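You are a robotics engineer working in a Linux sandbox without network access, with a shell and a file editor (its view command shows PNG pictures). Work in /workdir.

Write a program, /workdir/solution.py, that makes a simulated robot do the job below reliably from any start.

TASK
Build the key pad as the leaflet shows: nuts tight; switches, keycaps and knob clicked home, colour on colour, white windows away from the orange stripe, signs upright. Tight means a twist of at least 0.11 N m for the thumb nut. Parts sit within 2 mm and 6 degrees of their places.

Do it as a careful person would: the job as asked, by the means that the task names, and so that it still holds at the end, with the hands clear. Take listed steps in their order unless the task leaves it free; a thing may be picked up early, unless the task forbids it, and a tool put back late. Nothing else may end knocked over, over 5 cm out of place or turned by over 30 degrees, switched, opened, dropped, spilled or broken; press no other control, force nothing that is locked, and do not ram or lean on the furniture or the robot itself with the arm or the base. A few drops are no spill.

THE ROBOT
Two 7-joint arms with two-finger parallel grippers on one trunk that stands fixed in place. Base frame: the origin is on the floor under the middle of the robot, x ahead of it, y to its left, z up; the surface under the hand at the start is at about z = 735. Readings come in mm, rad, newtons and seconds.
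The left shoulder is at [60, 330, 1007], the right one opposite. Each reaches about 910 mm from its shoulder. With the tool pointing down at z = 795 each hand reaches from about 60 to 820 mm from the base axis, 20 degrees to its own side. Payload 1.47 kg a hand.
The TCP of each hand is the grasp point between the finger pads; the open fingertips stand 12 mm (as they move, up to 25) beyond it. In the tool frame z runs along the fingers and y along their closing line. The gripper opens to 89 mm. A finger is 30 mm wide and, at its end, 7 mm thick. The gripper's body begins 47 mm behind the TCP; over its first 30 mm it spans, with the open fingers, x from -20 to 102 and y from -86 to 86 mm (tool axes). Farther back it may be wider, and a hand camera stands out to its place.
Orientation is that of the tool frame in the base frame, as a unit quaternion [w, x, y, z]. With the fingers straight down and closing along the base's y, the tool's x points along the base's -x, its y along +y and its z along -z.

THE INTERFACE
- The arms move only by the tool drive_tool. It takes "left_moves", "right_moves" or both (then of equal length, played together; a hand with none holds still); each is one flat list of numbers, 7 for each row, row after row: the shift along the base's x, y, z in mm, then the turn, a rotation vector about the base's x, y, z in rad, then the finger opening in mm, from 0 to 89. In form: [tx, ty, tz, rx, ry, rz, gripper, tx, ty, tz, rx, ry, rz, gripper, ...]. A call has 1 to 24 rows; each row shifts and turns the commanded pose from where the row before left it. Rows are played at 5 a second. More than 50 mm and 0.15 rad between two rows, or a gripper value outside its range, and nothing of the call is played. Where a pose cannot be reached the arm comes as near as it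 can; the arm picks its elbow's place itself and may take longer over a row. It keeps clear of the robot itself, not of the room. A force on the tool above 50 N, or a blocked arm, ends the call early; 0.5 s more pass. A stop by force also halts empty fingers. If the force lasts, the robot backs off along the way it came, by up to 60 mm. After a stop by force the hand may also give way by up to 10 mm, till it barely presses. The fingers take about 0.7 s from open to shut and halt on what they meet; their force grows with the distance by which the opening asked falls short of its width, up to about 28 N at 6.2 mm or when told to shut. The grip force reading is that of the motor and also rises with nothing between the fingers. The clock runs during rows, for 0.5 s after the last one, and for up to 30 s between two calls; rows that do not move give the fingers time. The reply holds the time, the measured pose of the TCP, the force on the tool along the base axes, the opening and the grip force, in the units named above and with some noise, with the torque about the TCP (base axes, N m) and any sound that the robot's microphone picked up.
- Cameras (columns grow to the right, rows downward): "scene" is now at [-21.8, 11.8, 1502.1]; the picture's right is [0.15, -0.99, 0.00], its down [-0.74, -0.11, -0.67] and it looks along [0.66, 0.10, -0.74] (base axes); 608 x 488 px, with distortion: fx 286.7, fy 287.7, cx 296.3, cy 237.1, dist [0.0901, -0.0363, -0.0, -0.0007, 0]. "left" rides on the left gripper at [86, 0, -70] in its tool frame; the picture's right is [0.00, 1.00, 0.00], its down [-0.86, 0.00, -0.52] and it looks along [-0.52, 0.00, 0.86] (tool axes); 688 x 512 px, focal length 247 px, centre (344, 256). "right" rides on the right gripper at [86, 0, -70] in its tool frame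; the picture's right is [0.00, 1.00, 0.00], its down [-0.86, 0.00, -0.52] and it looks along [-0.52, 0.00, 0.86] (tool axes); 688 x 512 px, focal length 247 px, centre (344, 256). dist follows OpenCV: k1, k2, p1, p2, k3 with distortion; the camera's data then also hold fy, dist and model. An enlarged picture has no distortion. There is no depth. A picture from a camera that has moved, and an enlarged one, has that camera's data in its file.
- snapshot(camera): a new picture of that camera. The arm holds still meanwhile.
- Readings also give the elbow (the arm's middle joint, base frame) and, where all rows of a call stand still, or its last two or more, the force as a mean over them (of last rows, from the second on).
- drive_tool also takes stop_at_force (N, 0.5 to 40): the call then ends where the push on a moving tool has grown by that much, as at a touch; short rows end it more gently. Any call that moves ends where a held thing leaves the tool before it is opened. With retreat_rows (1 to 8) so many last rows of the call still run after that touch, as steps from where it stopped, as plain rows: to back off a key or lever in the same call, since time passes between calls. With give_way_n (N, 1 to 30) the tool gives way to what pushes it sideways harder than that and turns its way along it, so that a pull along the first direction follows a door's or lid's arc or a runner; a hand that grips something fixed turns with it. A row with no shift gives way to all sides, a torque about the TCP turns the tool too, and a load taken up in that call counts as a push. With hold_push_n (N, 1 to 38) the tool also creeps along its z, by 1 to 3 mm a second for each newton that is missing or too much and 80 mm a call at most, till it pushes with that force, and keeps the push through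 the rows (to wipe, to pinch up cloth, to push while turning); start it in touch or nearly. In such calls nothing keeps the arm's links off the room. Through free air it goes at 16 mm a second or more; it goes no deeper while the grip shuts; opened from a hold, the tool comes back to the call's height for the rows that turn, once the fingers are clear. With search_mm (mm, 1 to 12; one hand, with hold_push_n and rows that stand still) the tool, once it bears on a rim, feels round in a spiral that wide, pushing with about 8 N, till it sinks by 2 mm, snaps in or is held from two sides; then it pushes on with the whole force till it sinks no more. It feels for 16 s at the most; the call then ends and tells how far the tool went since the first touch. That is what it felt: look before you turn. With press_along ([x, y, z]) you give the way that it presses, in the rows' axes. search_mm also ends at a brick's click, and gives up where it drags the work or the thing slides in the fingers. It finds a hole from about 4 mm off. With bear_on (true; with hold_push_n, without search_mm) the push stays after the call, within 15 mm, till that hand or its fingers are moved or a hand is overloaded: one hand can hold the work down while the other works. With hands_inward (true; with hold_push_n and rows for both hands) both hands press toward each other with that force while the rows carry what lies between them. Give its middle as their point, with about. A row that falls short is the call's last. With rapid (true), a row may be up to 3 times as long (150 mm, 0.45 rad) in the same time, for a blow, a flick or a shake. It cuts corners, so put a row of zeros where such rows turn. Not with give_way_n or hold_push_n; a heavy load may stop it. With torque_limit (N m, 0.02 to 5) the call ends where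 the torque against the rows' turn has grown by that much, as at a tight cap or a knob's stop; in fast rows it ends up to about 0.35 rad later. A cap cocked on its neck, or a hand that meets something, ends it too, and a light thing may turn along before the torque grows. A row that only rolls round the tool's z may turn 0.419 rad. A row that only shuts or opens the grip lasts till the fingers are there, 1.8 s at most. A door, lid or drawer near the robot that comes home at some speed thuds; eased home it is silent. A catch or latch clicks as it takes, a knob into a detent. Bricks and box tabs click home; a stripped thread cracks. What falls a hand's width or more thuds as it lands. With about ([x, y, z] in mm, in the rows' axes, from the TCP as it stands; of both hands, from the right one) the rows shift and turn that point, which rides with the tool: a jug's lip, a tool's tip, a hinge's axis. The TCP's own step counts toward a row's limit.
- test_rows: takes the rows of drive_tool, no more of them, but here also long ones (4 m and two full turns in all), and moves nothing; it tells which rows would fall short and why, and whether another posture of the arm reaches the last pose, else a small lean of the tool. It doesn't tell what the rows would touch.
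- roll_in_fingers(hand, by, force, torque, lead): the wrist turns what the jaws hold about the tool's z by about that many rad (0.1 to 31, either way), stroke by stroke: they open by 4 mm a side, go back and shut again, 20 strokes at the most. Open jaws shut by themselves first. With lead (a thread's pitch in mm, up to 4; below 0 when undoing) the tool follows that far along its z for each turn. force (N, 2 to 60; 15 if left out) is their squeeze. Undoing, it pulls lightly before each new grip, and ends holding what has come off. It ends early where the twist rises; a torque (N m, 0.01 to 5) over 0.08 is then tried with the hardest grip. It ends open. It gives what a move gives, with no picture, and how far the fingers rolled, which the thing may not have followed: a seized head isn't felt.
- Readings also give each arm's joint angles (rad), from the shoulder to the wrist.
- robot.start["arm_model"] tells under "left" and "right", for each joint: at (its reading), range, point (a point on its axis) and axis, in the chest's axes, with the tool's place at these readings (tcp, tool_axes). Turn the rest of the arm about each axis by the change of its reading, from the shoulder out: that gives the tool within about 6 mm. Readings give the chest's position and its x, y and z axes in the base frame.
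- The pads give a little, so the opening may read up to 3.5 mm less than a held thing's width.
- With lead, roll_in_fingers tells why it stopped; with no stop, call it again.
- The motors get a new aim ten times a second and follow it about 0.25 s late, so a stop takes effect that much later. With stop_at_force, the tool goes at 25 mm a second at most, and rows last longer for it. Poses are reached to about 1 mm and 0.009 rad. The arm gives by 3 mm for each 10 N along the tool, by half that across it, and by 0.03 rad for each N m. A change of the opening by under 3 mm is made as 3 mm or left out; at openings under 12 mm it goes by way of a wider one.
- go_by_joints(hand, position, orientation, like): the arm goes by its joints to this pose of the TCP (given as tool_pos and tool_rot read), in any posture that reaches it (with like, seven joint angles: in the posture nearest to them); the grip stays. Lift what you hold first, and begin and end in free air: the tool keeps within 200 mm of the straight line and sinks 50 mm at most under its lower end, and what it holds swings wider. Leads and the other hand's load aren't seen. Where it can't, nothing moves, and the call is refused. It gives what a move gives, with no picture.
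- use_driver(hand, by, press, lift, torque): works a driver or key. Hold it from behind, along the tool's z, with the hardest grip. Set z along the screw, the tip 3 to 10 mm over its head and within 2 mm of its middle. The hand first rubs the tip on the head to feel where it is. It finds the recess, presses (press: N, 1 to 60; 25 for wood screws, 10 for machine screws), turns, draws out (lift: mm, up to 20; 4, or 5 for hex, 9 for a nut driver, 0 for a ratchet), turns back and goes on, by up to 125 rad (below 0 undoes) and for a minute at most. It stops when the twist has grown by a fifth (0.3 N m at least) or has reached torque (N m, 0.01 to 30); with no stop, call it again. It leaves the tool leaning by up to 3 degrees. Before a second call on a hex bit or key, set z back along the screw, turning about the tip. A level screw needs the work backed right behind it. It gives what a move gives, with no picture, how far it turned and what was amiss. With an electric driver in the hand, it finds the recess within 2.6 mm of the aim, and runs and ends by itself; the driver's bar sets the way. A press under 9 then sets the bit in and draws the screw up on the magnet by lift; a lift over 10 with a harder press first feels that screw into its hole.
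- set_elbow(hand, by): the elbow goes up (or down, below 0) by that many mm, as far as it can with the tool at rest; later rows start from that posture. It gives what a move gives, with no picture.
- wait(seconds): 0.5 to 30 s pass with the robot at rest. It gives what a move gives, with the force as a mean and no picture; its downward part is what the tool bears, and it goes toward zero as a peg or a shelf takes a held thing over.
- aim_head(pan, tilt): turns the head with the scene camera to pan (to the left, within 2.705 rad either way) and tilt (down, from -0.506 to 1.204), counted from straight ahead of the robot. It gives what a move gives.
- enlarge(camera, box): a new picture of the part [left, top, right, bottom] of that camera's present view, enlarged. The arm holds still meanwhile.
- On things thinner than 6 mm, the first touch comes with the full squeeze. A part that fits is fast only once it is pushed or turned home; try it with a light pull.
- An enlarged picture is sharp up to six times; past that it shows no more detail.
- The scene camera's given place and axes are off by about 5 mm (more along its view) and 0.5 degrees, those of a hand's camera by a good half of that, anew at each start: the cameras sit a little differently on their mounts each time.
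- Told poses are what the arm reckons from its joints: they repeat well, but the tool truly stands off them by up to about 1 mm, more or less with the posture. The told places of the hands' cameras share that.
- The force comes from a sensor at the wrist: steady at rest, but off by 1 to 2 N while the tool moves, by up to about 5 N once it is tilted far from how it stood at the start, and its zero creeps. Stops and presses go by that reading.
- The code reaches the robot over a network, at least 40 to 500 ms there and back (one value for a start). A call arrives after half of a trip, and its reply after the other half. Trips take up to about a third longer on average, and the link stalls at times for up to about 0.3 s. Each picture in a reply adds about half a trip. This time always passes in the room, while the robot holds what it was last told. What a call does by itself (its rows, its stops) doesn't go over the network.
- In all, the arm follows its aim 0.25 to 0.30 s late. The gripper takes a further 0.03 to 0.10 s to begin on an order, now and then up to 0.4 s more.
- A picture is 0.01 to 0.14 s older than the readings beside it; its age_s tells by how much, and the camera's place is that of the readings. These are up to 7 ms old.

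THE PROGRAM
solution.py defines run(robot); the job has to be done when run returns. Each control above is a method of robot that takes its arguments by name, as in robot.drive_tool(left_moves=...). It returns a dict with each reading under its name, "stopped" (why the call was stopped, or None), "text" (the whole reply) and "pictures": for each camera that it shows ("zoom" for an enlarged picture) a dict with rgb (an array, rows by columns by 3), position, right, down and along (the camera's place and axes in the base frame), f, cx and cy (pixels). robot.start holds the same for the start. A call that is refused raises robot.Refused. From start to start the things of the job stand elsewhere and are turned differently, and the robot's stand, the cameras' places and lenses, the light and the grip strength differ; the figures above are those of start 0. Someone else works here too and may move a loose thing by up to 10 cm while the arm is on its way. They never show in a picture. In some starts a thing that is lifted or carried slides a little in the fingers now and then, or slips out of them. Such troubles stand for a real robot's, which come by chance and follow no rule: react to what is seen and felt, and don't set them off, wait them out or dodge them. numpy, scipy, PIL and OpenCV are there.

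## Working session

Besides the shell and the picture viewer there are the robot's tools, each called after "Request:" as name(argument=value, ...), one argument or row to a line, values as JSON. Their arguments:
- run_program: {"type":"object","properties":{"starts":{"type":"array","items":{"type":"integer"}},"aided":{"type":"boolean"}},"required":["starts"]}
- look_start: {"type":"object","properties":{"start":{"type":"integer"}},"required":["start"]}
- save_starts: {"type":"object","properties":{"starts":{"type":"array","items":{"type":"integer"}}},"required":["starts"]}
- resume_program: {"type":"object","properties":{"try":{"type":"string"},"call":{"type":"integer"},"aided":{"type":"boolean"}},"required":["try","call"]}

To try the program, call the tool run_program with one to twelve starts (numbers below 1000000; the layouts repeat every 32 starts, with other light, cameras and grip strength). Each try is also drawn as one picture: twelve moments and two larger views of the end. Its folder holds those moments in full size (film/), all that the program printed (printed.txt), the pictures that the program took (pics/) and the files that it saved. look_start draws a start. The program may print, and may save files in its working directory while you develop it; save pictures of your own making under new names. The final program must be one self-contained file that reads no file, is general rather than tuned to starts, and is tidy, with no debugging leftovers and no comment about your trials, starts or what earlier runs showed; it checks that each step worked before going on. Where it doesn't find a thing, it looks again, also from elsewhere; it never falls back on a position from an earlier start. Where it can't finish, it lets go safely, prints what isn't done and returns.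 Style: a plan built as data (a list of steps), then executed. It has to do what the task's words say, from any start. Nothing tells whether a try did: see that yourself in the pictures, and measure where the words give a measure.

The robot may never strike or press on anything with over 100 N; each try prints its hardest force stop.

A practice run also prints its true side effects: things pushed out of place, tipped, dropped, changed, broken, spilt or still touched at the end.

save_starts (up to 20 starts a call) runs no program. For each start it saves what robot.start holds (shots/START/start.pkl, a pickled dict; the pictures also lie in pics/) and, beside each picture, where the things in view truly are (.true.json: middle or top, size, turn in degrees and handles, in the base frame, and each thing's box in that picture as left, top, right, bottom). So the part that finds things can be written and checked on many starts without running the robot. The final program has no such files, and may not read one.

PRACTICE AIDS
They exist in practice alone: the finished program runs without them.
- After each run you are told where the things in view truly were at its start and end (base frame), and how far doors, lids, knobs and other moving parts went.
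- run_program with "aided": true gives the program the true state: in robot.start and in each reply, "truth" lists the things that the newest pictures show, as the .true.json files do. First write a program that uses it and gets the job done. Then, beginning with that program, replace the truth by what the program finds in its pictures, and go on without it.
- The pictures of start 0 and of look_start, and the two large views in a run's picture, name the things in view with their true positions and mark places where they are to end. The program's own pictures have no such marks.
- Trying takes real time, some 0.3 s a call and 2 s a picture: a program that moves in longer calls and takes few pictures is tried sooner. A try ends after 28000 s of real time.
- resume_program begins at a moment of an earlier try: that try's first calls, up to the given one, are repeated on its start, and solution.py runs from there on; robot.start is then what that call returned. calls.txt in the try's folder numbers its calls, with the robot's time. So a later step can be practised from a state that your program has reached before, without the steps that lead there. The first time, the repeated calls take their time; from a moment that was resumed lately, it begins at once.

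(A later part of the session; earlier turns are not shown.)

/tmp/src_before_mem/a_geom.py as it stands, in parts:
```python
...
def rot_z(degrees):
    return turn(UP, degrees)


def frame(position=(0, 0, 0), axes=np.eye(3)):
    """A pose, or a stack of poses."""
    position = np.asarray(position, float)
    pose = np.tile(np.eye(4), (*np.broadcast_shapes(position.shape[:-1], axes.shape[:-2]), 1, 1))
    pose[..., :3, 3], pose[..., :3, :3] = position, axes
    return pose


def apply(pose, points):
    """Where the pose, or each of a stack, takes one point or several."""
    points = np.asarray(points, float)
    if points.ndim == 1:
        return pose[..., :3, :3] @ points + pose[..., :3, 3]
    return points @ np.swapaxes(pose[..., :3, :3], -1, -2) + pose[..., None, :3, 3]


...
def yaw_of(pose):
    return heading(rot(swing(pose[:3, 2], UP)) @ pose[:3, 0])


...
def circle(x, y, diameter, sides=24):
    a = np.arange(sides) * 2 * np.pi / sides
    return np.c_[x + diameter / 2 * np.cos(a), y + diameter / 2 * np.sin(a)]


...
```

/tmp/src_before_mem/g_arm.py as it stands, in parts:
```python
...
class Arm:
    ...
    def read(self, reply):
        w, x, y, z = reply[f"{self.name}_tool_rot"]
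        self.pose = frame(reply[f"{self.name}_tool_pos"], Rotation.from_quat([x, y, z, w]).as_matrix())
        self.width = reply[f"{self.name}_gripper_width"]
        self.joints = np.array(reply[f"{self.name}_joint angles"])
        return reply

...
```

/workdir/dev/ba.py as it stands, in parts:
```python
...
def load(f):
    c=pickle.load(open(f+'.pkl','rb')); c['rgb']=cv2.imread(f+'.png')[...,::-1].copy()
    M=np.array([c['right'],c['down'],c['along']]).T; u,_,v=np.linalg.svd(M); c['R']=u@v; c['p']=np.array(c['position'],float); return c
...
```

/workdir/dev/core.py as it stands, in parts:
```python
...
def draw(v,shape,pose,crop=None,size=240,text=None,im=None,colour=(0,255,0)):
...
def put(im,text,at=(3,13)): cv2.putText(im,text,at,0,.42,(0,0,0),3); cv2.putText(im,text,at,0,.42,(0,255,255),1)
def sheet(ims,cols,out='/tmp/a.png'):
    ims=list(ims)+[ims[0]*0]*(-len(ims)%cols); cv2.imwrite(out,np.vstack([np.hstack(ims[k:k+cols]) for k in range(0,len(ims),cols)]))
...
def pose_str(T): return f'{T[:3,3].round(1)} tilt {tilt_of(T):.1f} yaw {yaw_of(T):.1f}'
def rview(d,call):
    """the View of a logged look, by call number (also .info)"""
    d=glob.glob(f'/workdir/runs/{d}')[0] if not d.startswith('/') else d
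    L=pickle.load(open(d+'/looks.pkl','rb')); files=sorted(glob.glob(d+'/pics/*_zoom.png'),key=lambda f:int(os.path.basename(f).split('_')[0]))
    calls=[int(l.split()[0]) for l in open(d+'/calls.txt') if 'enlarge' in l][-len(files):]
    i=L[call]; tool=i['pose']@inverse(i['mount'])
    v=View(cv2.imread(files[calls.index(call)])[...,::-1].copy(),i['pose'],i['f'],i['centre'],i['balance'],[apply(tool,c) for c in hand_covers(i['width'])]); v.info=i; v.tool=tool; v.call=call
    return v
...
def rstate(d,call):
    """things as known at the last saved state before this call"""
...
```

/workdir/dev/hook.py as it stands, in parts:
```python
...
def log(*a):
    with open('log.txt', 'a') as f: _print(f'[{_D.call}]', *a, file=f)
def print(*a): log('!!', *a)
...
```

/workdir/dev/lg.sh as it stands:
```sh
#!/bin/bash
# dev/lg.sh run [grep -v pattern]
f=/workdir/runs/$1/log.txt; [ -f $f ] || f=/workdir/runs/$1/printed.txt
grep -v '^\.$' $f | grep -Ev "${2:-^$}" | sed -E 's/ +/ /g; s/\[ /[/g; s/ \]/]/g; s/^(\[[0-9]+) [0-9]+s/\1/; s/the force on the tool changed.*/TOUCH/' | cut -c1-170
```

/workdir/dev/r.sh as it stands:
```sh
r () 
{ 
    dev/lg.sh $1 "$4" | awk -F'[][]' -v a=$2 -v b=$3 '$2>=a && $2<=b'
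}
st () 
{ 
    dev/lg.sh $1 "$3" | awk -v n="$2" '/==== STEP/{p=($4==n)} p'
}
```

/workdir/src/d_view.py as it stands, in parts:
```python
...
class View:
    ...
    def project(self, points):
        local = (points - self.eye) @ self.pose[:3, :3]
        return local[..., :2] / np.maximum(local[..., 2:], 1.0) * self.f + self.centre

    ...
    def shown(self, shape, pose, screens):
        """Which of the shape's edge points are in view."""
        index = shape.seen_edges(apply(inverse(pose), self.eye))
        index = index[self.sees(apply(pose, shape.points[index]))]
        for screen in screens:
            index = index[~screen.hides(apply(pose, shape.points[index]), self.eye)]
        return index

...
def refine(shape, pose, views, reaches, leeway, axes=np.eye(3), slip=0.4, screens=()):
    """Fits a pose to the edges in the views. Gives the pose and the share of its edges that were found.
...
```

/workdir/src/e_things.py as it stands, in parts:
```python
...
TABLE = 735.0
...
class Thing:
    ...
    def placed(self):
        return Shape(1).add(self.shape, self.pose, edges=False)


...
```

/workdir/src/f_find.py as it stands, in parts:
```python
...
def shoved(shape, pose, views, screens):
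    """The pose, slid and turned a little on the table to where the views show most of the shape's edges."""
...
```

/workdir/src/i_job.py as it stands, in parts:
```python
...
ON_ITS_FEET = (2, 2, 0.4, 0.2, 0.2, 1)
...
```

```bash
cd /workdir; . dev/r.sh; st 023_start19 1 'unreach|state' | cut -c1-190 | head -70
```

```text
[63] ==== STEP 1 board
[69] locate board l s1.36 known [842.3 379.6 750.8] t1 y-103 moved [0.8 0.8 1.] 
[70] grasp worth 66 w6+14 lean 30 rel 31 at [-7.7 -43. 31.3] strain 0.57 roll -13 way 1
[72] hover e0.69 shift [-0. -0.2 -0.]
[77] in hand w12.2 e0.78 s1.10/1.11 known [-0.8 0.1 0.8] [0.5 1.1 0.3]
[81] in hand w12.2 e0.80 s1.12/1.12 known [-0.8 0.1 0.6] [0.4 1.2 0.2]
[81] refit base e[0.73, 0.78] [1. -3.2 0.7] dyaw -1.1 z 735.0
[83] in hand w12.2 e0.73 s1.06/1.06 known [-0.4 0.1 0.7] [0.3 0.6 0.1]
[83] lined up [0.2 0.3 18.9] rise 0.0
[84] drive {'stop_at_force': 5} [410.6, -45.3, 799.4] F [-0.2, 0.5, 0.1] w 12.2 TOUCH
[86] in hand w12.2 e0.73 s1.06/1.06 known [-0.4 0. 0.7] [0.3 0.8 0.]
[86] lined up [0.2 0.8 18.9] rise 0.0
[87] drive {'stop_at_force': 5} [411.2, -45.6, 799.6] F [0.1, -0.1, -0.4] w 12.2 TOUCH
[89] in hand w12.2 e0.74 s1.08/1.08 known [-0.4 0. 0.6] [0.3 1. 0.1]
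[91] in hand w12.2 e0.72 s1.05/1.05 known [-0.3 0. 0.6] [0.3 1. 0.]
[91] lined up [0.4 -0.5 19.] rise 0.0
[92] drive {'stop_at_force': 5} [409.8, -45.3, 799.3] F [0.0, -0.3, 0.5] w 12.2 TOUCH
[94] in hand w12.2 e0.74 s1.07/1.07 known [-0.3 0.1 0.2] [0.6 1.4 0.4]
[96] in hand w12.2 e0.72 s1.05/1.06 known [-0.2 0.1 0.3] [0.6 1.3 0.2]
[98] in hand w12.2 e0.74 s1.07/1.07 known [-0.3 0.1 0.3] [0.6 1.4 0.3]
[100] in hand w12.2 e0.73 s1.07/1.08 known [-0.3 0.1 0.4] [0.6 1.3 0.4]
[100] lined up [1.4 0.3 18.2] rise 0.0
[101] drive {'stop_at_force': 5} [411.0, -46.7, 799.5] F [-0.3, 0.3, 0.0] w 12.2 TOUCH
[103] in hand w12.2 e0.72 s1.06/1.07 known [-0.2 -0. 0.2] [0.8 1.4 0.4]
[105] in hand w12.2 e0.74 s1.08/1.09 known [-0.2 -0. 0.2] [0.8 1.4 0.4]
[107] in hand w12.2 e0.73 s1.07/1.07 known [-0.2 -0. 0.2] [0.8 1.4 0.3]
[107] lined up [-1.3 0.2 18.9] rise 0.0
[108] drive {'stop_at_force': 5} [411.3, -43.7, 798.9] F [-0.3, 0.4, 0.2] w 12.2 TOUCH
[110] in hand w12.2 e0.73 s1.07/1.07 known [-0.2 0. 0.1] [0.9 1.3 0.3]
[112] in hand w12.2 e0.75 s1.08/1.08 known [-0.2 0.1 0.1] [0.9 1.4 0.5]
[114] in hand w12.2 e0.75 s1.08/1.08 known [-0.2 0.1 0.1] [0.8 1.4 0.4]
[114] lined up [-0.2 2. 19.5] rise 0.0
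[115] drive {'stop_at_force': 5} [413.3, -45.6, 799.5] F [-0.2, 0.2, 0.2] w 12.2 TOUCH
[117] in hand w12.2 e0.74 s1.08/1.08 known [-0.3 -0. 0.2] [0.9 1.5 0.4]
[119] in hand w12.2 e0.74 s1.08/1.08 known [-0.3 0. 0.2] [0.8 1.4 0.4]
[121] in hand w12.2 e0.73 s1.06/1.07 known [-0.2 0. 0.2] [0.8 1.4 0.3]
[123] in hand w12.2 e0.73 s1.07/1.07 known [-0.2 -0. 0.1] [0.8 1.4 0.3]
[123] lined up [-0.1 -1.8 19.] rise 0.0
[124] drive {'stop_at_force': 5} [409.3, -44.9, 799.7] F [-0.4, 0.3, 0.3] w 11.5 TOUCH
[126] in hand w11.5 e0.75 s1.09/1.08 known [0.3 0.1 1.1] [0.2 -0.8 1.1]
[128] in hand w11.5 e0.75 s1.09/1.09 known [0.3 0.1 1.1] [0.2 -0.8 1.1]
[130] in hand w11.5 e0.75 s1.09/1.09 known [0.4 0.1 1.] [0.1 -0.8 1.1]
[130] lined up [1.5 0.7 18.8] rise 0.0
[131] drive {'stop_at_force': 5} [410.4, -46.8, 799.5] F [-0.2, 0.0, 0.3] w 12.2 TOUCH
[133] in hand w11.5 e0.73 s1.07/1.08 known [0.3 0.1 1.2] [0.2 -0.8 1.1]
[135] in hand w12.2 e0.75 s1.10/1.10 known [0.3 0. 1.1] [0.1 -0.8 1.]
[135] lined up [-1. -0.7 19.9] rise 0.0
[136] drive {'stop_at_force': 5} [409.1, -44.5, 799.5] F [-0.3, 0.2, 0.3] w 11.5 TOUCH
[138] in hand w11.5 e0.75 s1.08/1.09 known [0.3 0.1 1.] [0.1 -0.7 1.]
[140] in hand w11.5 e0.74 s1.08/1.08 known [0.3 0.1 1.1] [0.1 -0.8 1.1]
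[142] in hand w12.2 e0.75 s1.09/1.09 known [0.3 0.1 1.1] [0.1 -0.6 1.1]
[144] in hand w12.2 e0.74 s1.08/1.08 known [0.3 0.1 1.1] [0.1 -0.7 1.1]
[146] in hand w11.5 e0.75 s1.08/1.09 known [0.3 0.1 1.1] [0. -0.7 1.]
[147] lined up [-1.5 0.5 19.4] rise 0.0
[148] drive {'stop_at_force': 5} [410.3, -43.5, 798.8] F [-0.7, 0.5, 0.2] w 12.2 TOUCH
[150] in hand w12.2 e0.76 s1.10/1.09 known [0.3 0.1 1.2] [-0. -0.8 1.]
[152] in hand w12.2 e0.75 s1.09/1.09 known [0.3 0.1 1.2] [-0. -0.7 1.1]
[152] lined up [0.9 -0.9 19.6] rise 0.0
[153] drive {'stop_at_force': 5} [408.4, -46.6, 799.4] F [0.0, 0.5, 0.0] w 11.5 TOUCH
[154] !! board: the board does not go into its place
[158] lined up [-0.5 -0.8 4.9] rise 0.0
[159] lowered on table [459.9 239.9 735.4] t1 y-60 [-0.2 0.5 -1.1]
[165] UNWIND left [2.4 0.8 -2.7 2.6 0.3 1.3 -1.1] -> [-0.2 -0.7 -0. 2.6 -0. 1.2 -0.8]
[171] locate board l s1.39 known [460.1 242.2 734.2] t0 y-61 moved [-0.2 1.7 -0.1] 
[172] grasp worth 74 w6+14 lean 0 rel 0 at [-0. 43. 32.9] strain 0.62 roll -134 way 1
[174] hover e0.73 shift [1.4 -0.2 -0.]
[179] in hand w6.1 e0.72 s0.98/0.98 known [-0.7 -0.2 -0.] [-0.3 0.3 -0.1]
[182] in hand w6.1 e0.73 s0.97/0.97 known [-0.7 -0.2 0.1] [-0.3 0.4 -0.1]
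[182] refit base e[0.46, 0.55] [-0.2 2.6 -0.3] dyaw 1.1 z 734.7
[184] in hand w6.1 e0.69 s0.93/0.93 known [-0.2 -0.1 -0.1] [-0. -0.1 0.2]
```

```bash
cd /workdir; . dev/r.sh; for d in runs/022_* runs/023_*; do n=$(basename $d); echo "== $n: $(for s in 1 2; do st $n $s '' | grep -E 'refit base' | sed 's/refit base//; s/ z .*//' | tr '\n' ';' ; echo -n " T$(st $n $s '' | grep -c 'lined up') || "; done)"; done | cut -c1-420
```

```text
== 022_start1: [81]  e[0.82, 0.91] [-0.2 -1.2 0.5] dyaw 0.0;[102]  e[0.73, 0.77] [-1.1 1.2 -0.1] dyaw 0.1; T1 || [121]  e[0.51, 0.68] [0.6 -1.7 -0.7] dyaw 0.0;[132]  e[0.64, 0.61] [-0.1 -0. 0.5] dyaw 0.0; T1 || 
== 022_start10: [117]  e[0.86, 0.87] [0.8 -0.1 0.9] dyaw 0.1;[128]  e[0.75, 0.75] [-0.3 -0.2 -0.] dyaw -0.0; T1 || [154]  e[0.78, 0.78] [0.5 -0.5 0.4] dyaw 0.0;[165]  e[0.73, 0.73] [0.2 0.2 -0.2] dyaw -0.0;[178]  e[0.66, 0.71] [-0.5 -0.2 -0.3] dyaw 0.0; T1 || 
== 022_start12: [80]  e[0.82, 0.8] [0.8 -0.2 0.1] dyaw -0.1;[98]  e[0.71, 0.64] [-0.5 0.2 0.4] dyaw 0.0; T1 || [117]  e[0.68, 0.68] [0.2 0.2 -0.4] dyaw -0.1;[128]  e[0.68, 0.67] [-0.2 0.8 -0.1] dyaw -0.0; T1 || 
== 022_start13: [80]  e[0.85, 0.86] [0.5 -0.6 0.9] dyaw 0.3;[91]  e[0.59, 0.57] [-0.1 0.2 0.3] dyaw 0.2; T1 || [110]  e[0.7, 0.7] [-0.3 0.1 -0.4] dyaw -0.3;[121]  e[0.73, 0.73] [-0.8 0.2 0.3] dyaw -0.1; T1 || 
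== 022_start34: [81]  e[0.78, 0.85] [0.1 -2.5 1.4] dyaw 0.3;[138]  e[0.67, 0.69] [-1.1 0.6 -0.2] dyaw -0.1; T9 || [158]  e[0.65, 0.74] [0.7 1.3 -0.1] dyaw -0.0;[170]  e[0.63, 0.66] [0.2 -1.1 0.2] dyaw -0.1;[181]  e[0.63, 0.66] [-0.4 -1.1 -0.3] dyaw 0.1;[194]  e[0.7, 0.67] [0. 0.4 0.] dyaw -0.1; T2 || 
== 022_start38: [81]  e[0.86, 0.87] [0.8 -1.1 1.3] dyaw -0.0;[144]  e[0.62, 0.69] [-1.3 1.4 -0.3] dyaw 0.1; T9 || [163]  e[0.81, 0.81] [0.8 -0.1 0.2] dyaw 0.2;[181]  e[0.71, 0.71] [-0.8 0.5 -0.] dyaw -0.0; T2 || 
== 022_start5: [81]  e[0.88, 0.88] [0.8 -0.5 0.1] dyaw 0.2;[92]  e[0.49, 0.49] NO dyaw 0.0; T1 || [111]  e[0.76, 0.76] [0.6 -0. 0.3] dyaw 0.2;[153]  e[0.51, 0.59] [-1.1 0.9 0.] dyaw -0.2; T5 || 
== 022_start8: [81]  e[0.8, 0.9] [0.9 -2. 0.9] dyaw 0.1;[100]  e[0.64, 0.72] [-1.5 0.5 0.3] dyaw -0.1; T2 || [119]  e[0.62, 0.66] [1.5 0.8 -0.1] dyaw 0.1;[130]  e[0.65, 0.7] [-0.7 0.1 -0.] dyaw 0.0; T1 || 
== 023_start16: [80]  e[0.88, 0.88] [0.7 -0.5 0.9] dyaw 0.2;[97]  e[0.71, 0.71] [-0.3 0.3 0.2] dyaw -0.2; T1 || [116]  e[0.54, 0.67] [0.7 1.6 -0.2] dyaw 0.1;[133]  e[0.69, 0.72] [0.1 -2.1 0.3] dyaw -0.0; T2 || 
== 023_start17: [81]  e[0.87, 0.93] [2. -1.9 1.1] dyaw -1.0;[102]  e[0.48, 0.6] [2. 2. 0.1] dyaw 1.7;[113]  e[0.27, 0.89] [-3.3 0.6 -0.5] dyaw -0.8;[128]  e[0.73, 0.73] [-0.5 -0.8 0.2] dyaw 0.0; T4 || [147]  e[0.59, 0.7] [0.1 1.2 0.1] dyaw -0.0;[158]  e[0.72, 0.71] [-0.4 0.3 0.1] dyaw 0.3; T1 || 
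== 023_start18: [81]  e[0.88, 0.88] [1.1 -0.7 0.4] dyaw 0.2;[92]  e[0.6, 0.68] [-0.9 0.2 0.3] dyaw -0.2; T1 || [109]  e[0.71, 0.73] [0.6 0.8 -0.1] dyaw -0.2;[141]  e[0.69, 0.7] [-0.3 0. -0.1] dyaw 0.2; T4 || 
== 023_start19: [81]  e[0.73, 0.78] [1. -3.2 0.7] dyaw -1.1;[182]  e[0.46, 0.55] [-0.2 2.6 -0.3] dyaw 1.1;[199]  e[0.76, 0.76] [0.3 0.2 0.6] dyaw 0.1; T13 || [218]  e[0.42, 0.62] [-1.3 -1.4 -0.4] dyaw -0.1;[229]  e[0.69, 0.69] [-0.2 0.2 -0.1] dyaw 0.2; T1 || 
== 023_start20: [80]  e[0.76, 0.87] [1.1 -1.4 0.7] dyaw 0.2;[98]  e[0.65, 0.66] [-1. 0.6 0.4] dyaw 0.0; T2 || [117]  e[0.47, 0.55] [1.7 -0.2 -0.1] dyaw 0.8;[217]  e[0.46, 0.55] [-0.5 1. -0.3] dyaw -1.1;[235]  e[0.7, 0.48] [-0.1 -0.5 0.5] dyaw 0.0; T13 || 
== 023_start21: [80]  e[0.91, 0.91] [-0.5 -0.3 0.2] dyaw -0.1;[95]  e[0.68, 0.68] [-0.1 -0.2 0.] dyaw -0.2; T1 || [114]  e[0.55, 0.7] [1.3 -1.8 -0.7] dyaw 0.3;[129]  e[0.74, 0.74] [0.5 -0.1 0.4] dyaw -0.0; T1 || 
== 023_start22: [81]  e[0.86, 0.86] [1. -0.1 1.4] dyaw -0.1;[104]  e[0.71, 0.71] [-0.3 0.1 -0.] dyaw 0.1; T3 || [123]  e[0.49, 0.59] [1.2 -0.9 0.2] dyaw 0.3;[156]  e[0.53, 0.6] [-1.5 0.1 0.1] dyaw -0.3; T5 || 
== 023_start23: [108]  e[0.89, 0.89] [0.3 0.1 1.] dyaw 0.0;[119]  e[0.66, 0.7] [-0.4 0. 0.1] dyaw 0.1; T1 || [139]  e[0.68, 0.74] [1.5 -1.6 0.2] dyaw 0.3;[150]  e[0.62, 0.54] [-0.2 -0.2 -0.5] dyaw -0.2; T1 || 
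```

```bash
cd /workdir; rm -f /tmp/a.png; cat > /tmp/v.py <<'E'
exec(open('/workdir/dev/core.py').read())
ims=[]
for run,call in (('023_start19',81),('023_start19',182)):
    v=rview(run,call); T=rstate(run,call); b=T['base']
    print(pose_str(b.pose))
    pose=frame(np.r_[b.pose[:2,3],TABLE],rot_z(yaw_of(b.pose)))
    ims.append(draw(v,b.shape,pose))
sheet(ims,2)
E
OMP_NUM_THREADS=1 python /tmp/v.py; ls runs/023_start19
```

```text
[419.4   0.5 734.3] tilt 0.3 yaw -90.0
[420.4  -2.7 735. ] tilt 0.0 yaw -91.1
calls.txt
film
film.png
log.txt
looks.pkl
ov
pics
printed.txt
solution.py
state
truth.pkl
```

View /tmp/a.png

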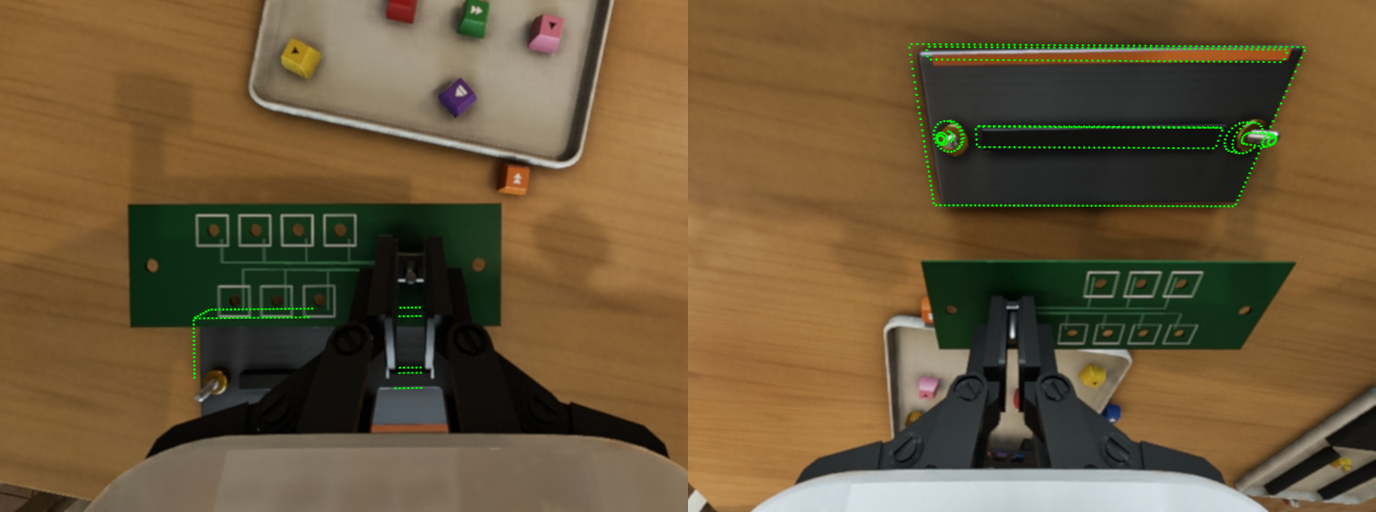

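```bash
cd /workdir; rm -f /tmp/a.png; cat > /tmp/v.py <<'E'
exec(open('/workdir/dev/core.py').read())
ims=[]
for run,call in (('022_start34',81),('022_start38',81),('023_start17',81),('023_start20',80),('023_start20',117),('023_start20',217),('023_start22',123),('022_start5',111),('023_start18',109),('023_start19',218),('023_start16',116),('023_start21',114)):
    v=rview(run,call); T=rstate(run,call); b=T['base']
    pose=frame(np.r_[b.pose[:2,3],TABLE],rot_z(yaw_of(b.pose)))
    im=cv2.resize(draw(v,b.shape,pose),None,fx=.66,fy=.66,interpolation=cv2.INTER_AREA); put(im,f'{run} {call}'); ims.append(im)
sheet(ims,4)
E
OMP_NUM_THREADS=1 python /tmp/v.py
```

```text
(no output)
```

View /tmp/a.png

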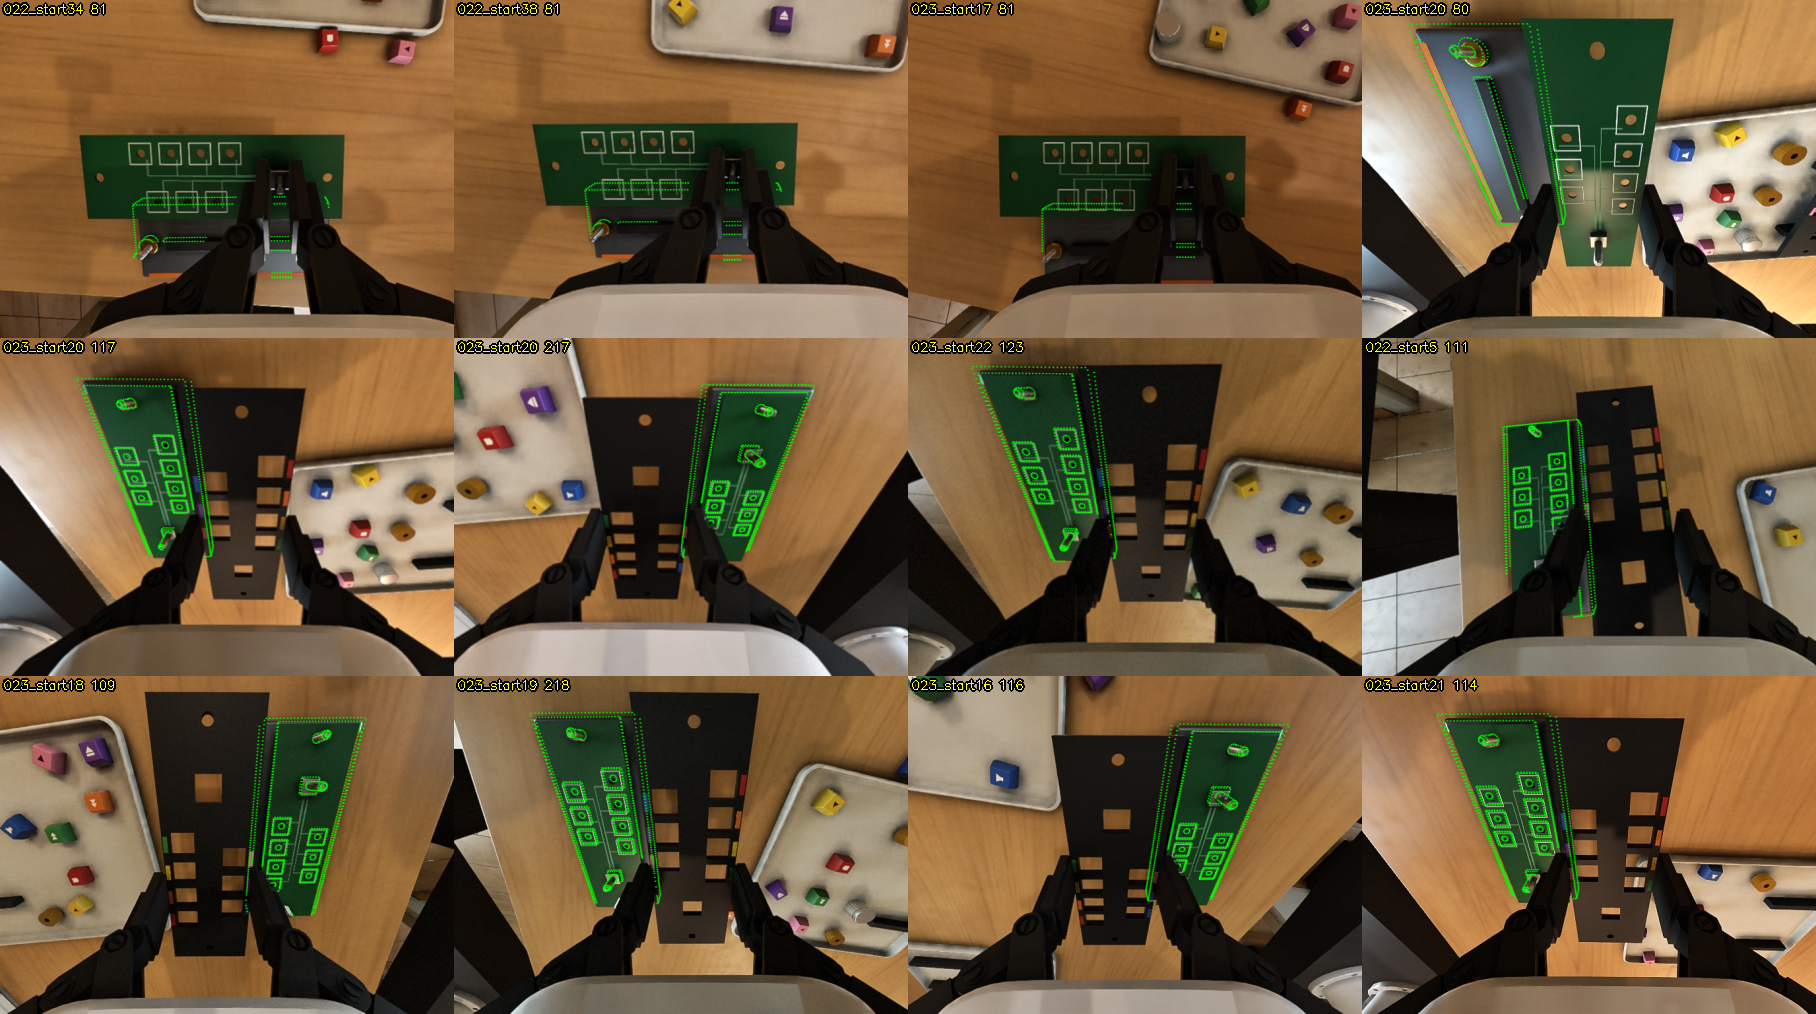

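```bash
cd /workdir; . dev/r.sh; r 023_start20 84 245 'unreach|state' | cut -c1-150 | grep -v "in hand" | head -60; r 023_start20 110 135 '' | grep "in hand" | cut -c1-120
```

```text
[84] lined up [0.4 0.2 18.7] rise 0.0
[85] drive {'stop_at_force': 5} [400.9, -12.9, 785.0] F [-0.5, -0.3, 0.9] w 56.1 TOUCH
[89] lined up [-0.7 -0.4 19.4] rise 0.0
[90] lowered on base [-0.8 -0.9 -0.9]
[98] refit base e[0.65, 0.66] [-1. 0.6 0.4] dyaw 0.0 z 734.9
[98] locate board l s1.36 known [400.5 -0.6 754.1] t1 y-90 moved [0.1 0.1 0.4] OFFSET [0.3 -0.6 0.5] 
[98] ==== STEP 2 plate
[106] locate plate r s1.31 known [715.2 -55.5 749.1] t0 y-82 moved [-0.2 -0.4 0.3] 
[107] grasp worth 89 w56+14 lean 0 rel 0 at [3.1 0. 21.1] strain 0.96 roll 75 way 1
[109] hover e0.83 shift [0.5 -0.9 0.1]
[117] refit base e[0.47, 0.55] [1.7 -0.2 -0.1] dyaw 0.8 z 734.8
[125] lined up [-0.1 -0.4 17.4] rise 0.0
[126] drive {'stop_at_force': 5} [402.0, -4.1, 788.5] F [-0.4, -0.3, 0.1] w 56.1 TOUCH
[136] lined up [-1.1 -0.3 17.5] rise 0.0
[137] drive {'stop_at_force': 5} [402.1, -1.9, 789.1] F [-0.3, -0.1, 0.5] w 56.1 TOUCH
[141] lined up [1. 0. 17.4] rise 0.0
[142] drive {'stop_at_force': 5} [402.0, -4.9, 788.8] F [-0.8, -0.2, 0.0] w 56.1 TOUCH
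[148] lined up [-0.1 1.1 18.3] rise 0.0
[149] drive {'stop_at_force': 5} [403.6, -3.0, 789.3] F [-0.2, -0.3, 0.2] w 56.1 TOUCH
[153] lined up [0.1 -0.9 17.1] rise 0.0
[154] drive {'stop_at_force': 5} [401.1, -3.9, 788.9] F [-0.3, -0.2, 0.3] w 56.1 TOUCH
[160] lined up [-2.4 -0. 17.5] rise 0.0
[161] drive {'stop_at_force': 5} [402.7, -2.2, 789.2] F [-0.1, -0.1, 0.0] w 56.1 TOUCH
[165] lined up [2.1 -0.1 17.3] rise 0.0
[166] drive {'stop_at_force': 5} [402.2, -5.8, 789.0] F [-0.6, -0.5, 0.0] w 56.1 TOUCH
[170] lined up [-0.8 1.5 17.2] rise 0.0
[171] drive {'stop_at_force': 5} [403.9, -2.8, 789.2] F [-0.4, 0.1, 0.1] w 56.1 TOUCH
[175] lined up [1.4 -0.8 17.6] rise 0.0
[176] drive {'stop_at_force': 5} [401.2, -4.9, 788.3] F [-0.2, 0.0, -0.5] w 56.1 TOUCH
[184] lined up [-1.4 -1.1 17.1] rise 0.0
[185] drive {'stop_at_force': 5} [401.7, -2.8, 789.0] F [-0.3, -0.1, 0.0] w 56.1 TOUCH
[189] lined up [1.1 1.3 17.9] rise 0.0
[190] drive {'stop_at_force': 5} [404.0, -4.9, 788.9] F [-0.2, 0.0, -0.2] w 56.1 TOUCH
[191] !! plate: the plate does not go into its place
[197] lined up [-0.6 -0.1 5.9] rise 0.0
[198] drive {'stop_at_force': 5} [419.0, -272.3, 757.1] F [-0.5, 0.0, 0.3] w 56.1 TOUCH
[198] lowered on table [420. -270. 735.1] t0 y-120 [-0.6 0.2 -0.4]
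[206] locate plate r s1.37 known [420.1 -268.6 733.4] t1 y-120 moved [-0.4 1. -1.3] 
[207] grasp worth 94 w56+14 lean 1 rel 0 at [-6.9 0. 22.4] strain 0.52 roll -129 way 1
[209] hover e0.85 shift [1.4 1. -0.3]
[217] refit base e[0.46, 0.55] [-0.5 1. -0.3] dyaw -1.1 z 734.5
[223] lined up [0.2 -0.4 17.3] rise 0.0
[224] drive {'stop_at_force': 5} [400.3, -6.0, 783.0] F [-0.8, 0.1, 0.2] w 56.1 TOUCH
[224] lowered on base [0.4 -0.9 3.2]
[235] refit base e[0.7, 0.48] [-0.1 -0.5 0.5] dyaw 0.0 z 735.0
[235] locate plate r s1.16 known [400.1 -1.8 760.] t2 y-90 moved [-0.4 -1.3 0.6] OFFSET [2. 3.6 2.] 
[235] ==== STEP 3 left nut
[241] locate left nut r s1.37 known [647.5 -49.6 738.7] t0 y46 moved [-0.5 0.8 2.7] 
[242] grasp worth 100 w19+10 lean 0 rel 0 at [-0.1 0. 29.] strain 0.54 roll 41 way 1
[244] hover e0.90 shift [-0.4 -0. -0.]
[114] in hand w56.1 e0.84 s0.89/0.89 known [0. -0. 0.] [-0.3 -0.4 0.1]
[117] in hand w56.1 e0.84 s0.92/0.92 known [0.1 -0.1 -0.2] [-0.3 -0.2 0.]
[119] in hand w56.1 e0.79 s0.89/0.89 known [-0. -0.1 0.] [-0.2 -0.4 0.1]
[121] in hand w56.1 e0.80 s0.90/0.90 known [0. -0.1 0.] [-0.2 -0.4 0.1]
[123] in hand w56.1 e0.83 s0.93/0.93 known [0. -0.1 0.] [-0.3 -0.4 0.1]
[125] in hand w56.1 e0.80 s0.90/0.90 known [0. -0.1 0.] [-0.2 -0.4 0.1]
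[128] in hand w56.1 e0.82 s0.92/0.92 known [0. -0.1 0.] [-0.3 -0.3 0.1]
[130] in hand w56.1 e0.81 s0.92/0.92 known [0. -0.1 0.] [-0.3 -0.3 0.1]
[132] in hand w56.1 e0.83 s0.93/0.93 known [0. -0.1 0.] [-0.2 -0.3 0.1]
[134] in hand w56.1 e0.80 s0.90/0.90 known [0. -0.1 0.] [-0.3 -0.3 0.1]
```

```bash
cd /workdir; rm -f /tmp/a.png; cat > /tmp/v.py <<'E'
exec(open('/workdir/dev/core.py').read())
ims=[]
for run,call in (('023_start20',117),):
    v=rview(run,call); T=rstate(run,call); b=T['base']; p=T['plate']; p.pose=v.tool@v.info['grip']
    pose=frame(np.r_[b.pose[:2,3],TABLE],rot_z(yaw_of(b.pose))); sc=[p.placed()]
    print(pose_str(pose))
    for s in (pose,shoved(b.shape,pose,[v],sc)):
        for reaches in ((1.5,1.2,1,.7),(3,2,1.5,1.5,1.2,1,.7)):
            q,e=refine(b.shape,s,[v],reaches,ON_ITS_FEET,screens=sc); print(pose_str(s),'->',pose_str(q),round(e,2))
        im=v.rgb[...,::-1].copy(); z=2.6; im=cv2.resize(im[30:370,90:350],None,fx=z,fy=z,interpolation=cv2.INTER_CUBIC)
        q,e=refine(b.shape,s,[v],(1.5,1.2,1,.7),ON_ITS_FEET,screens=sc)
        u=(v.project(apply(q,b.shape.points[v.shown(b.shape,q,sc)]))-[90,30]+.5)*z-.5
        for x in u: cv2.circle(im,tuple((x*16).astype(int)),12,(0,0,255),-1,cv2.LINE_AA,4)
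        ims.append(im)
sheet(ims,2)
E
OMP_NUM_THREADS=1 python /tmp/v.py
```

```text
[400.3  -0.8 735. ] tilt 0.0 yaw -89.6
[400.3  -0.8 735. ] tilt 0.0 yaw -89.6 -> [400.6  -0.9 735.2] tilt 0.0 yaw -89.8 0.47
[400.3  -0.8 735. ] tilt 0.0 yaw -89.6 -> [401.2  -0.5 734.3] tilt 0.1 yaw -89.6 0.59
[402.1  -0.7 735. ] tilt 0.0 yaw -88.6 -> [402.   -1.  734.8] tilt 0.1 yaw -88.7 0.55
[402.1  -0.7 735. ] tilt 0.0 yaw -88.6 -> [401.3  -0.7 734.5] tilt 0.2 yaw -89.5 0.59
```

View /tmp/a.png

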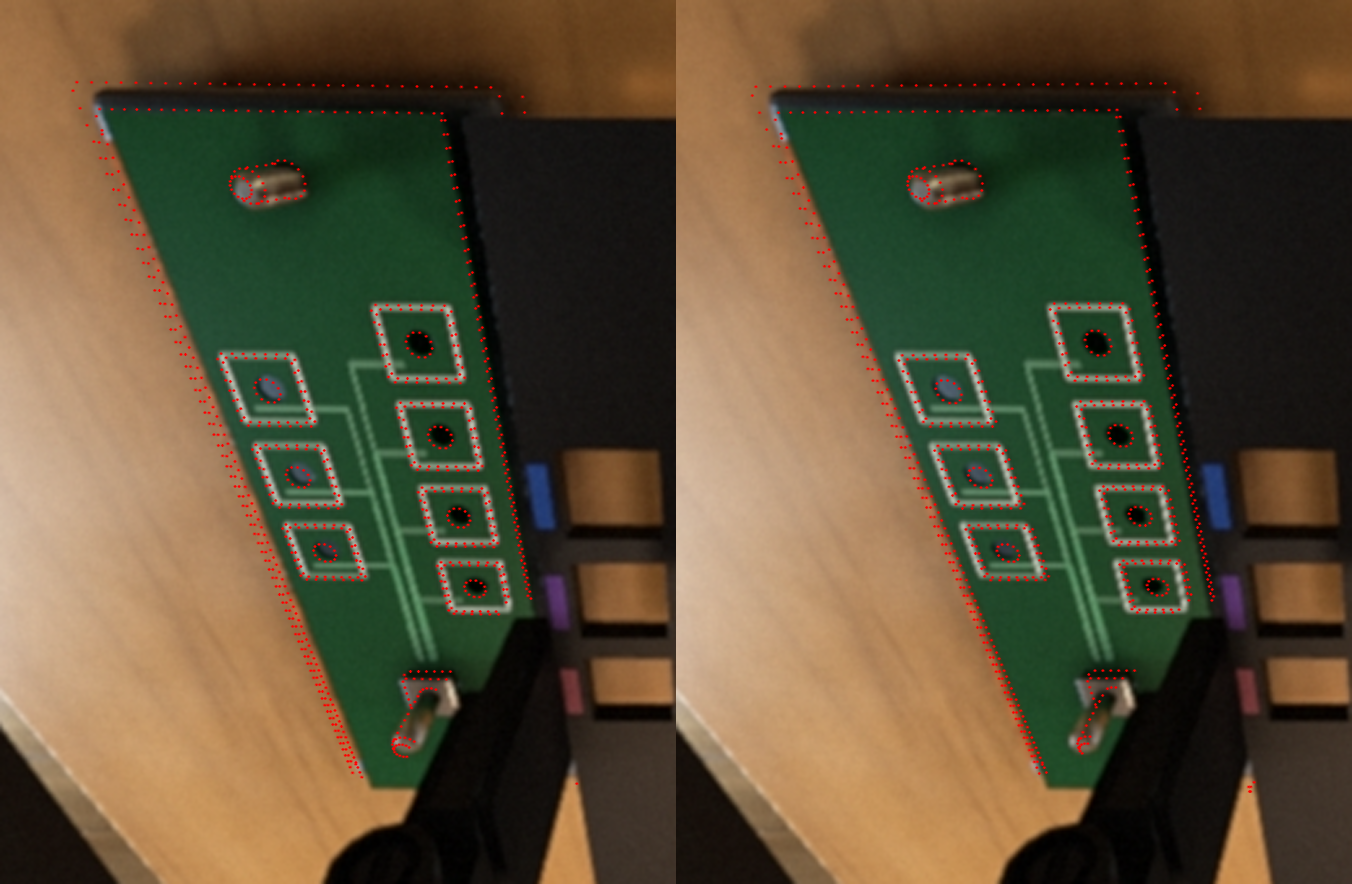

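```bash
cd /workdir; cat > /tmp/v.py <<'E'
exec(open('/workdir/dev/core.py').read())
N=(1.5,1.2,1,.7); W=(3,2,1.5,1.5,1.2,1,.7)
for d in sorted(glob.glob('/workdir/runs/02[23]_*')):
    run=os.path.basename(d); L=pickle.load(open(d+'/looks.pkl','rb'))
    calls=[int(m) for m in re.findall(r'\[(\d+)\]\s+refit base',open(d+'/log.txt').read())]
    for call in calls:
        if call in L and L[call]['load'] in('board','plate'):
            v=rview(run,call); T=rstate(run,call); b=T['base']; p=T[L[call]['load']]; p.pose=v.tool@v.info['grip']
            pose=frame(np.r_[b.pose[:2,3],TABLE],rot_z(yaw_of(b.pose))); sc=[p.placed()]; sh=shoved(b.shape,pose,[v],sc)
            out=[]
            for r in (N,W):
                for s in (pose,sh):
                    q,e=refine(b.shape,s,[v],r,ON_ITS_FEET,screens=sc); x=q[:3,3]-pose[:3,3]; out.append(f'{e:.2f}({x[0]:+.1f} {x[1]:+.1f} y{yaw_of(q)-yaw_of(pose):+.1f})')
            print(run[2:].ljust(10),call,p.name,f'x{v.tool[0,0]:+.1f} n{len(v.shown(b.shape,pose,sc))}',*out)
E
OMP_NUM_THREADS=1 python /tmp/v.py
```

```text
2_start1   81 board x-0.0 n467 0.82(-0.2 +0.3 y-0.1) 0.91(-0.2 -1.2 y+0.0) 0.91(-0.2 -1.1 y+0.0) 0.91(-0.2 -1.2 y+0.0)
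2_start1   121 plate x-0.0 n1001 0.51(+0.6 -0.3 y+0.2) 0.68(+0.6 -1.7 y+0.0) 0.63(+0.8 -1.2 y+0.0) 0.68(+0.6 -1.8 y-0.0)
2_start10  117 board x+0.0 n520 0.86(+0.8 -0.1 y+0.1) 0.86(+0.8 -0.1 y+0.1) 0.86(+0.8 -0.1 y+0.1) 0.86(+0.8 -0.1 y+0.1)
2_start10  165 plate x+0.0 n880 0.74(+0.6 -0.3 y+0.0) 0.73(+0.7 -0.4 y+0.0) 0.73(+0.6 -0.3 y+0.0) 0.73(+0.7 -0.3 y+0.0)
2_start12  80 board x+0.0 n490 0.82(+0.8 -0.2 y-0.1) 0.80(+0.8 -0.3 y-0.1) 0.80(+0.8 -0.2 y-0.1) 0.80(+0.8 -0.3 y-0.1)
2_start12  117 plate x+0.0 n966 0.68(+0.2 +0.2 y-0.1) 0.68(+0.3 +0.2 y-0.2) 0.68(+0.2 +0.3 y-0.2) 0.68(+0.2 +0.3 y-0.2)
2_start13  80 board x-0.0 n447 0.85(+0.5 -0.6 y+0.3) 0.86(+0.5 -0.6 y+0.3) 0.86(+0.5 -0.6 y+0.3) 0.85(+0.5 -0.6 y+0.3)
2_start13  110 plate x-0.0 n936 0.70(-0.3 +0.1 y-0.3) 0.70(-0.3 +0.1 y-0.3) 0.70(-0.3 +0.1 y-0.3) 0.70(-0.3 +0.1 y-0.3)
2_start34  81 board x+0.9 n119 0.78(+0.1 -0.8 y+0.3) 0.85(+0.1 -2.5 y+0.3) 0.86(+0.1 -2.1 y+0.3) 0.85(+0.1 -2.5 y+0.3)
2_start34  158 plate x+0.0 n769 0.65(+0.8 +0.4 y-0.1) 0.67(+1.0 +0.4 y-0.1) 0.67(+1.0 +0.4 y-0.1) 0.75(+0.6 +1.3 y-0.0)
2_start34  181 plate x-0.0 n959 0.49(+0.0 +0.1 y-0.1) 0.67(-0.1 -2.2 y-0.1) 0.63(+0.0 -1.6 y-0.1) 0.66(-0.2 -2.2 y-0.1)
2_start38  81 board x+0.9 n84 0.86(+0.8 -0.1 y-0.0) 0.87(+0.8 -1.1 y-0.0) 0.86(+0.8 -0.1 y-0.0) 0.87(+0.8 -0.4 y-0.0)
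2_start38  163 plate x-0.0 n818 0.81(+0.8 -0.1 y+0.2) 0.81(+0.8 -0.1 y+0.2) 0.81(+0.8 -0.1 y+0.2) 0.81(+0.8 -0.0 y+0.2)
2_start5   81 board x+0.0 n443 0.88(+0.7 -0.5 y+0.2) 0.88(+0.8 -0.5 y+0.2) 0.88(+0.8 -0.5 y+0.2) 0.88(+0.8 -0.5 y+0.2)
2_start5   111 plate x+0.1 n800 0.76(+0.6 -0.0 y+0.2) 0.76(+0.7 -0.0 y+0.2) 0.76(+0.6 -0.0 y+0.2) 0.76(+0.7 -0.0 y+0.3)
2_start8   81 board x-0.0 n442 0.80(+0.9 +0.4 y+0.1) 0.90(+0.9 -2.0 y+0.1) 0.79(+0.9 +0.4 y+0.1) 0.90(+0.9 -2.0 y+0.1)
2_start8   119 plate x+0.0 n968 0.62(+1.3 +0.6 y+0.1) 0.66(+1.5 +0.8 y+0.1) 0.66(+1.5 +0.7 y+0.1) 0.66(+1.5 +0.8 y+0.1)
3_start16  80 board x+0.0 n489 0.88(+0.7 -0.5 y+0.2) 0.88(+0.7 -0.5 y+0.2) 0.88(+0.7 -0.5 y+0.2) 0.88(+0.7 -0.5 y+0.2)
3_start16  116 plate x-0.0 n898 0.54(+1.0 -0.4 y-0.3) 0.67(+0.7 +1.6 y+0.1) 0.57(+1.3 -0.3 y-0.1) 0.67(+0.7 +1.6 y+0.1)
3_start17  81 board x+0.9 n34 0.87(+1.0 +0.1 y+0.2) 0.93(+2.0 -1.9 y-1.0) 0.87(+1.0 +0.1 y+0.2) 0.93(+2.0 -1.9 y-1.0)
3_start17  113 board x+0.0 n451 0.77(-1.2 -0.4 y+0.8) 0.89(-1.3 +2.5 y+0.9) 0.77(-1.2 -0.5 y+0.8) 0.89(-1.3 +2.5 y+0.9)
3_start17  147 plate x+0.0 n882 0.59(+0.5 -0.4 y-0.0) 0.70(+0.1 +1.2 y-0.0) 0.59(+0.5 -0.4 y-0.0) 0.71(+0.2 +1.2 y-0.0)
3_start18  81 board x-0.0 n448 0.88(+1.1 -0.7 y+0.2) 0.88(+1.2 -0.7 y+0.2) 0.89(+1.2 -0.7 y+0.2) 0.88(+1.2 -0.7 y+0.2)
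3_start18  109 plate x+0.0 n964 0.71(+0.5 +0.3 y-0.0) 0.73(+0.6 +0.8 y-0.2) 0.72(+0.6 +0.6 y-0.2) 0.74(+0.5 +1.0 y-0.1)
3_start19  81 board x+0.9 n32 0.73(+0.3 -0.1 y+0.0) 0.78(+1.0 -3.2 y-1.1) 0.73(+0.3 -0.0 y+0.0) 0.79(+1.0 -3.2 y-1.1)
3_start19  182 board x-1.0 n638 0.46(+0.3 +0.2 y+0.3) 0.55(-0.2 +2.6 y+1.1) 0.48(+0.5 +0.3 y+0.5) 0.55(-0.2 +2.6 y+1.1)
3_start19  218 plate x+0.0 n995 0.42(+0.6 +0.2 y-0.0) 0.62(-1.3 -1.4 y-0.1) 0.62(-1.2 -1.0 y-0.1) 0.62(-1.3 -1.4 y-0.1)
3_start20  80 board x-0.0 n465 0.76(+1.1 +0.1 y+0.2) 0.87(+1.1 -1.4 y+0.2) 0.77(+1.1 -0.3 y+0.1) 0.87(+1.1 -1.4 y+0.2)
3_start20  117 plate x-0.0 n950 0.47(+0.4 -0.1 y-0.2) 0.55(+1.7 -0.2 y+0.8) 0.59(+0.9 +0.3 y+0.0) 0.59(+1.0 +0.1 y+0.1)
3_start20  217 plate x+0.0 n925 0.46(+0.6 -0.3 y-0.2) 0.55(-0.5 +1.0 y-1.1) 0.52(+0.1 -0.5 y-1.1) 0.56(-0.6 +1.2 y-1.1)
3_start21  80 board x+0.0 n450 0.91(-0.5 -0.3 y-0.1) 0.91(-0.5 -0.3 y-0.1) 0.91(-0.5 -0.3 y-0.1) 0.91(-0.5 -0.3 y-0.1)
3_start21  114 plate x+0.0 n942 0.55(+1.0 -0.7 y+0.3) 0.70(+1.3 -1.8 y+0.3) 0.63(+1.5 -0.8 y+0.2) 0.70(+1.3 -1.8 y+0.3)
3_start22  81 board x-0.0 n430 0.86(+1.0 -0.1 y-0.1) 0.86(+1.0 -0.1 y-0.1) 0.86(+1.0 -0.1 y-0.1) 0.86(+1.0 -0.1 y-0.1)
3_start22  123 plate x-0.0 n993 0.49(+0.7 +0.1 y+0.1) 0.60(+1.3 -0.9 y+0.1) 0.61(+1.0 -0.7 y+0.0) 0.61(+1.2 -0.8 y+0.1)
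3_start23  108 board x+0.0 n445 0.89(+0.3 +0.1 y+0.0) 0.89(+0.3 +0.1 y+0.0) 0.88(+0.3 +0.1 y+0.0) 0.89(+0.3 +0.1 y+0.0)
3_start23  139 plate x-0.0 n807 0.68(+1.1 -0.5 y+0.1) 0.73(+1.5 -1.6 y+0.3) 0.73(+1.4 -1.1 y+0.2) 0.73(+1.5 -1.5 y+0.3)
```

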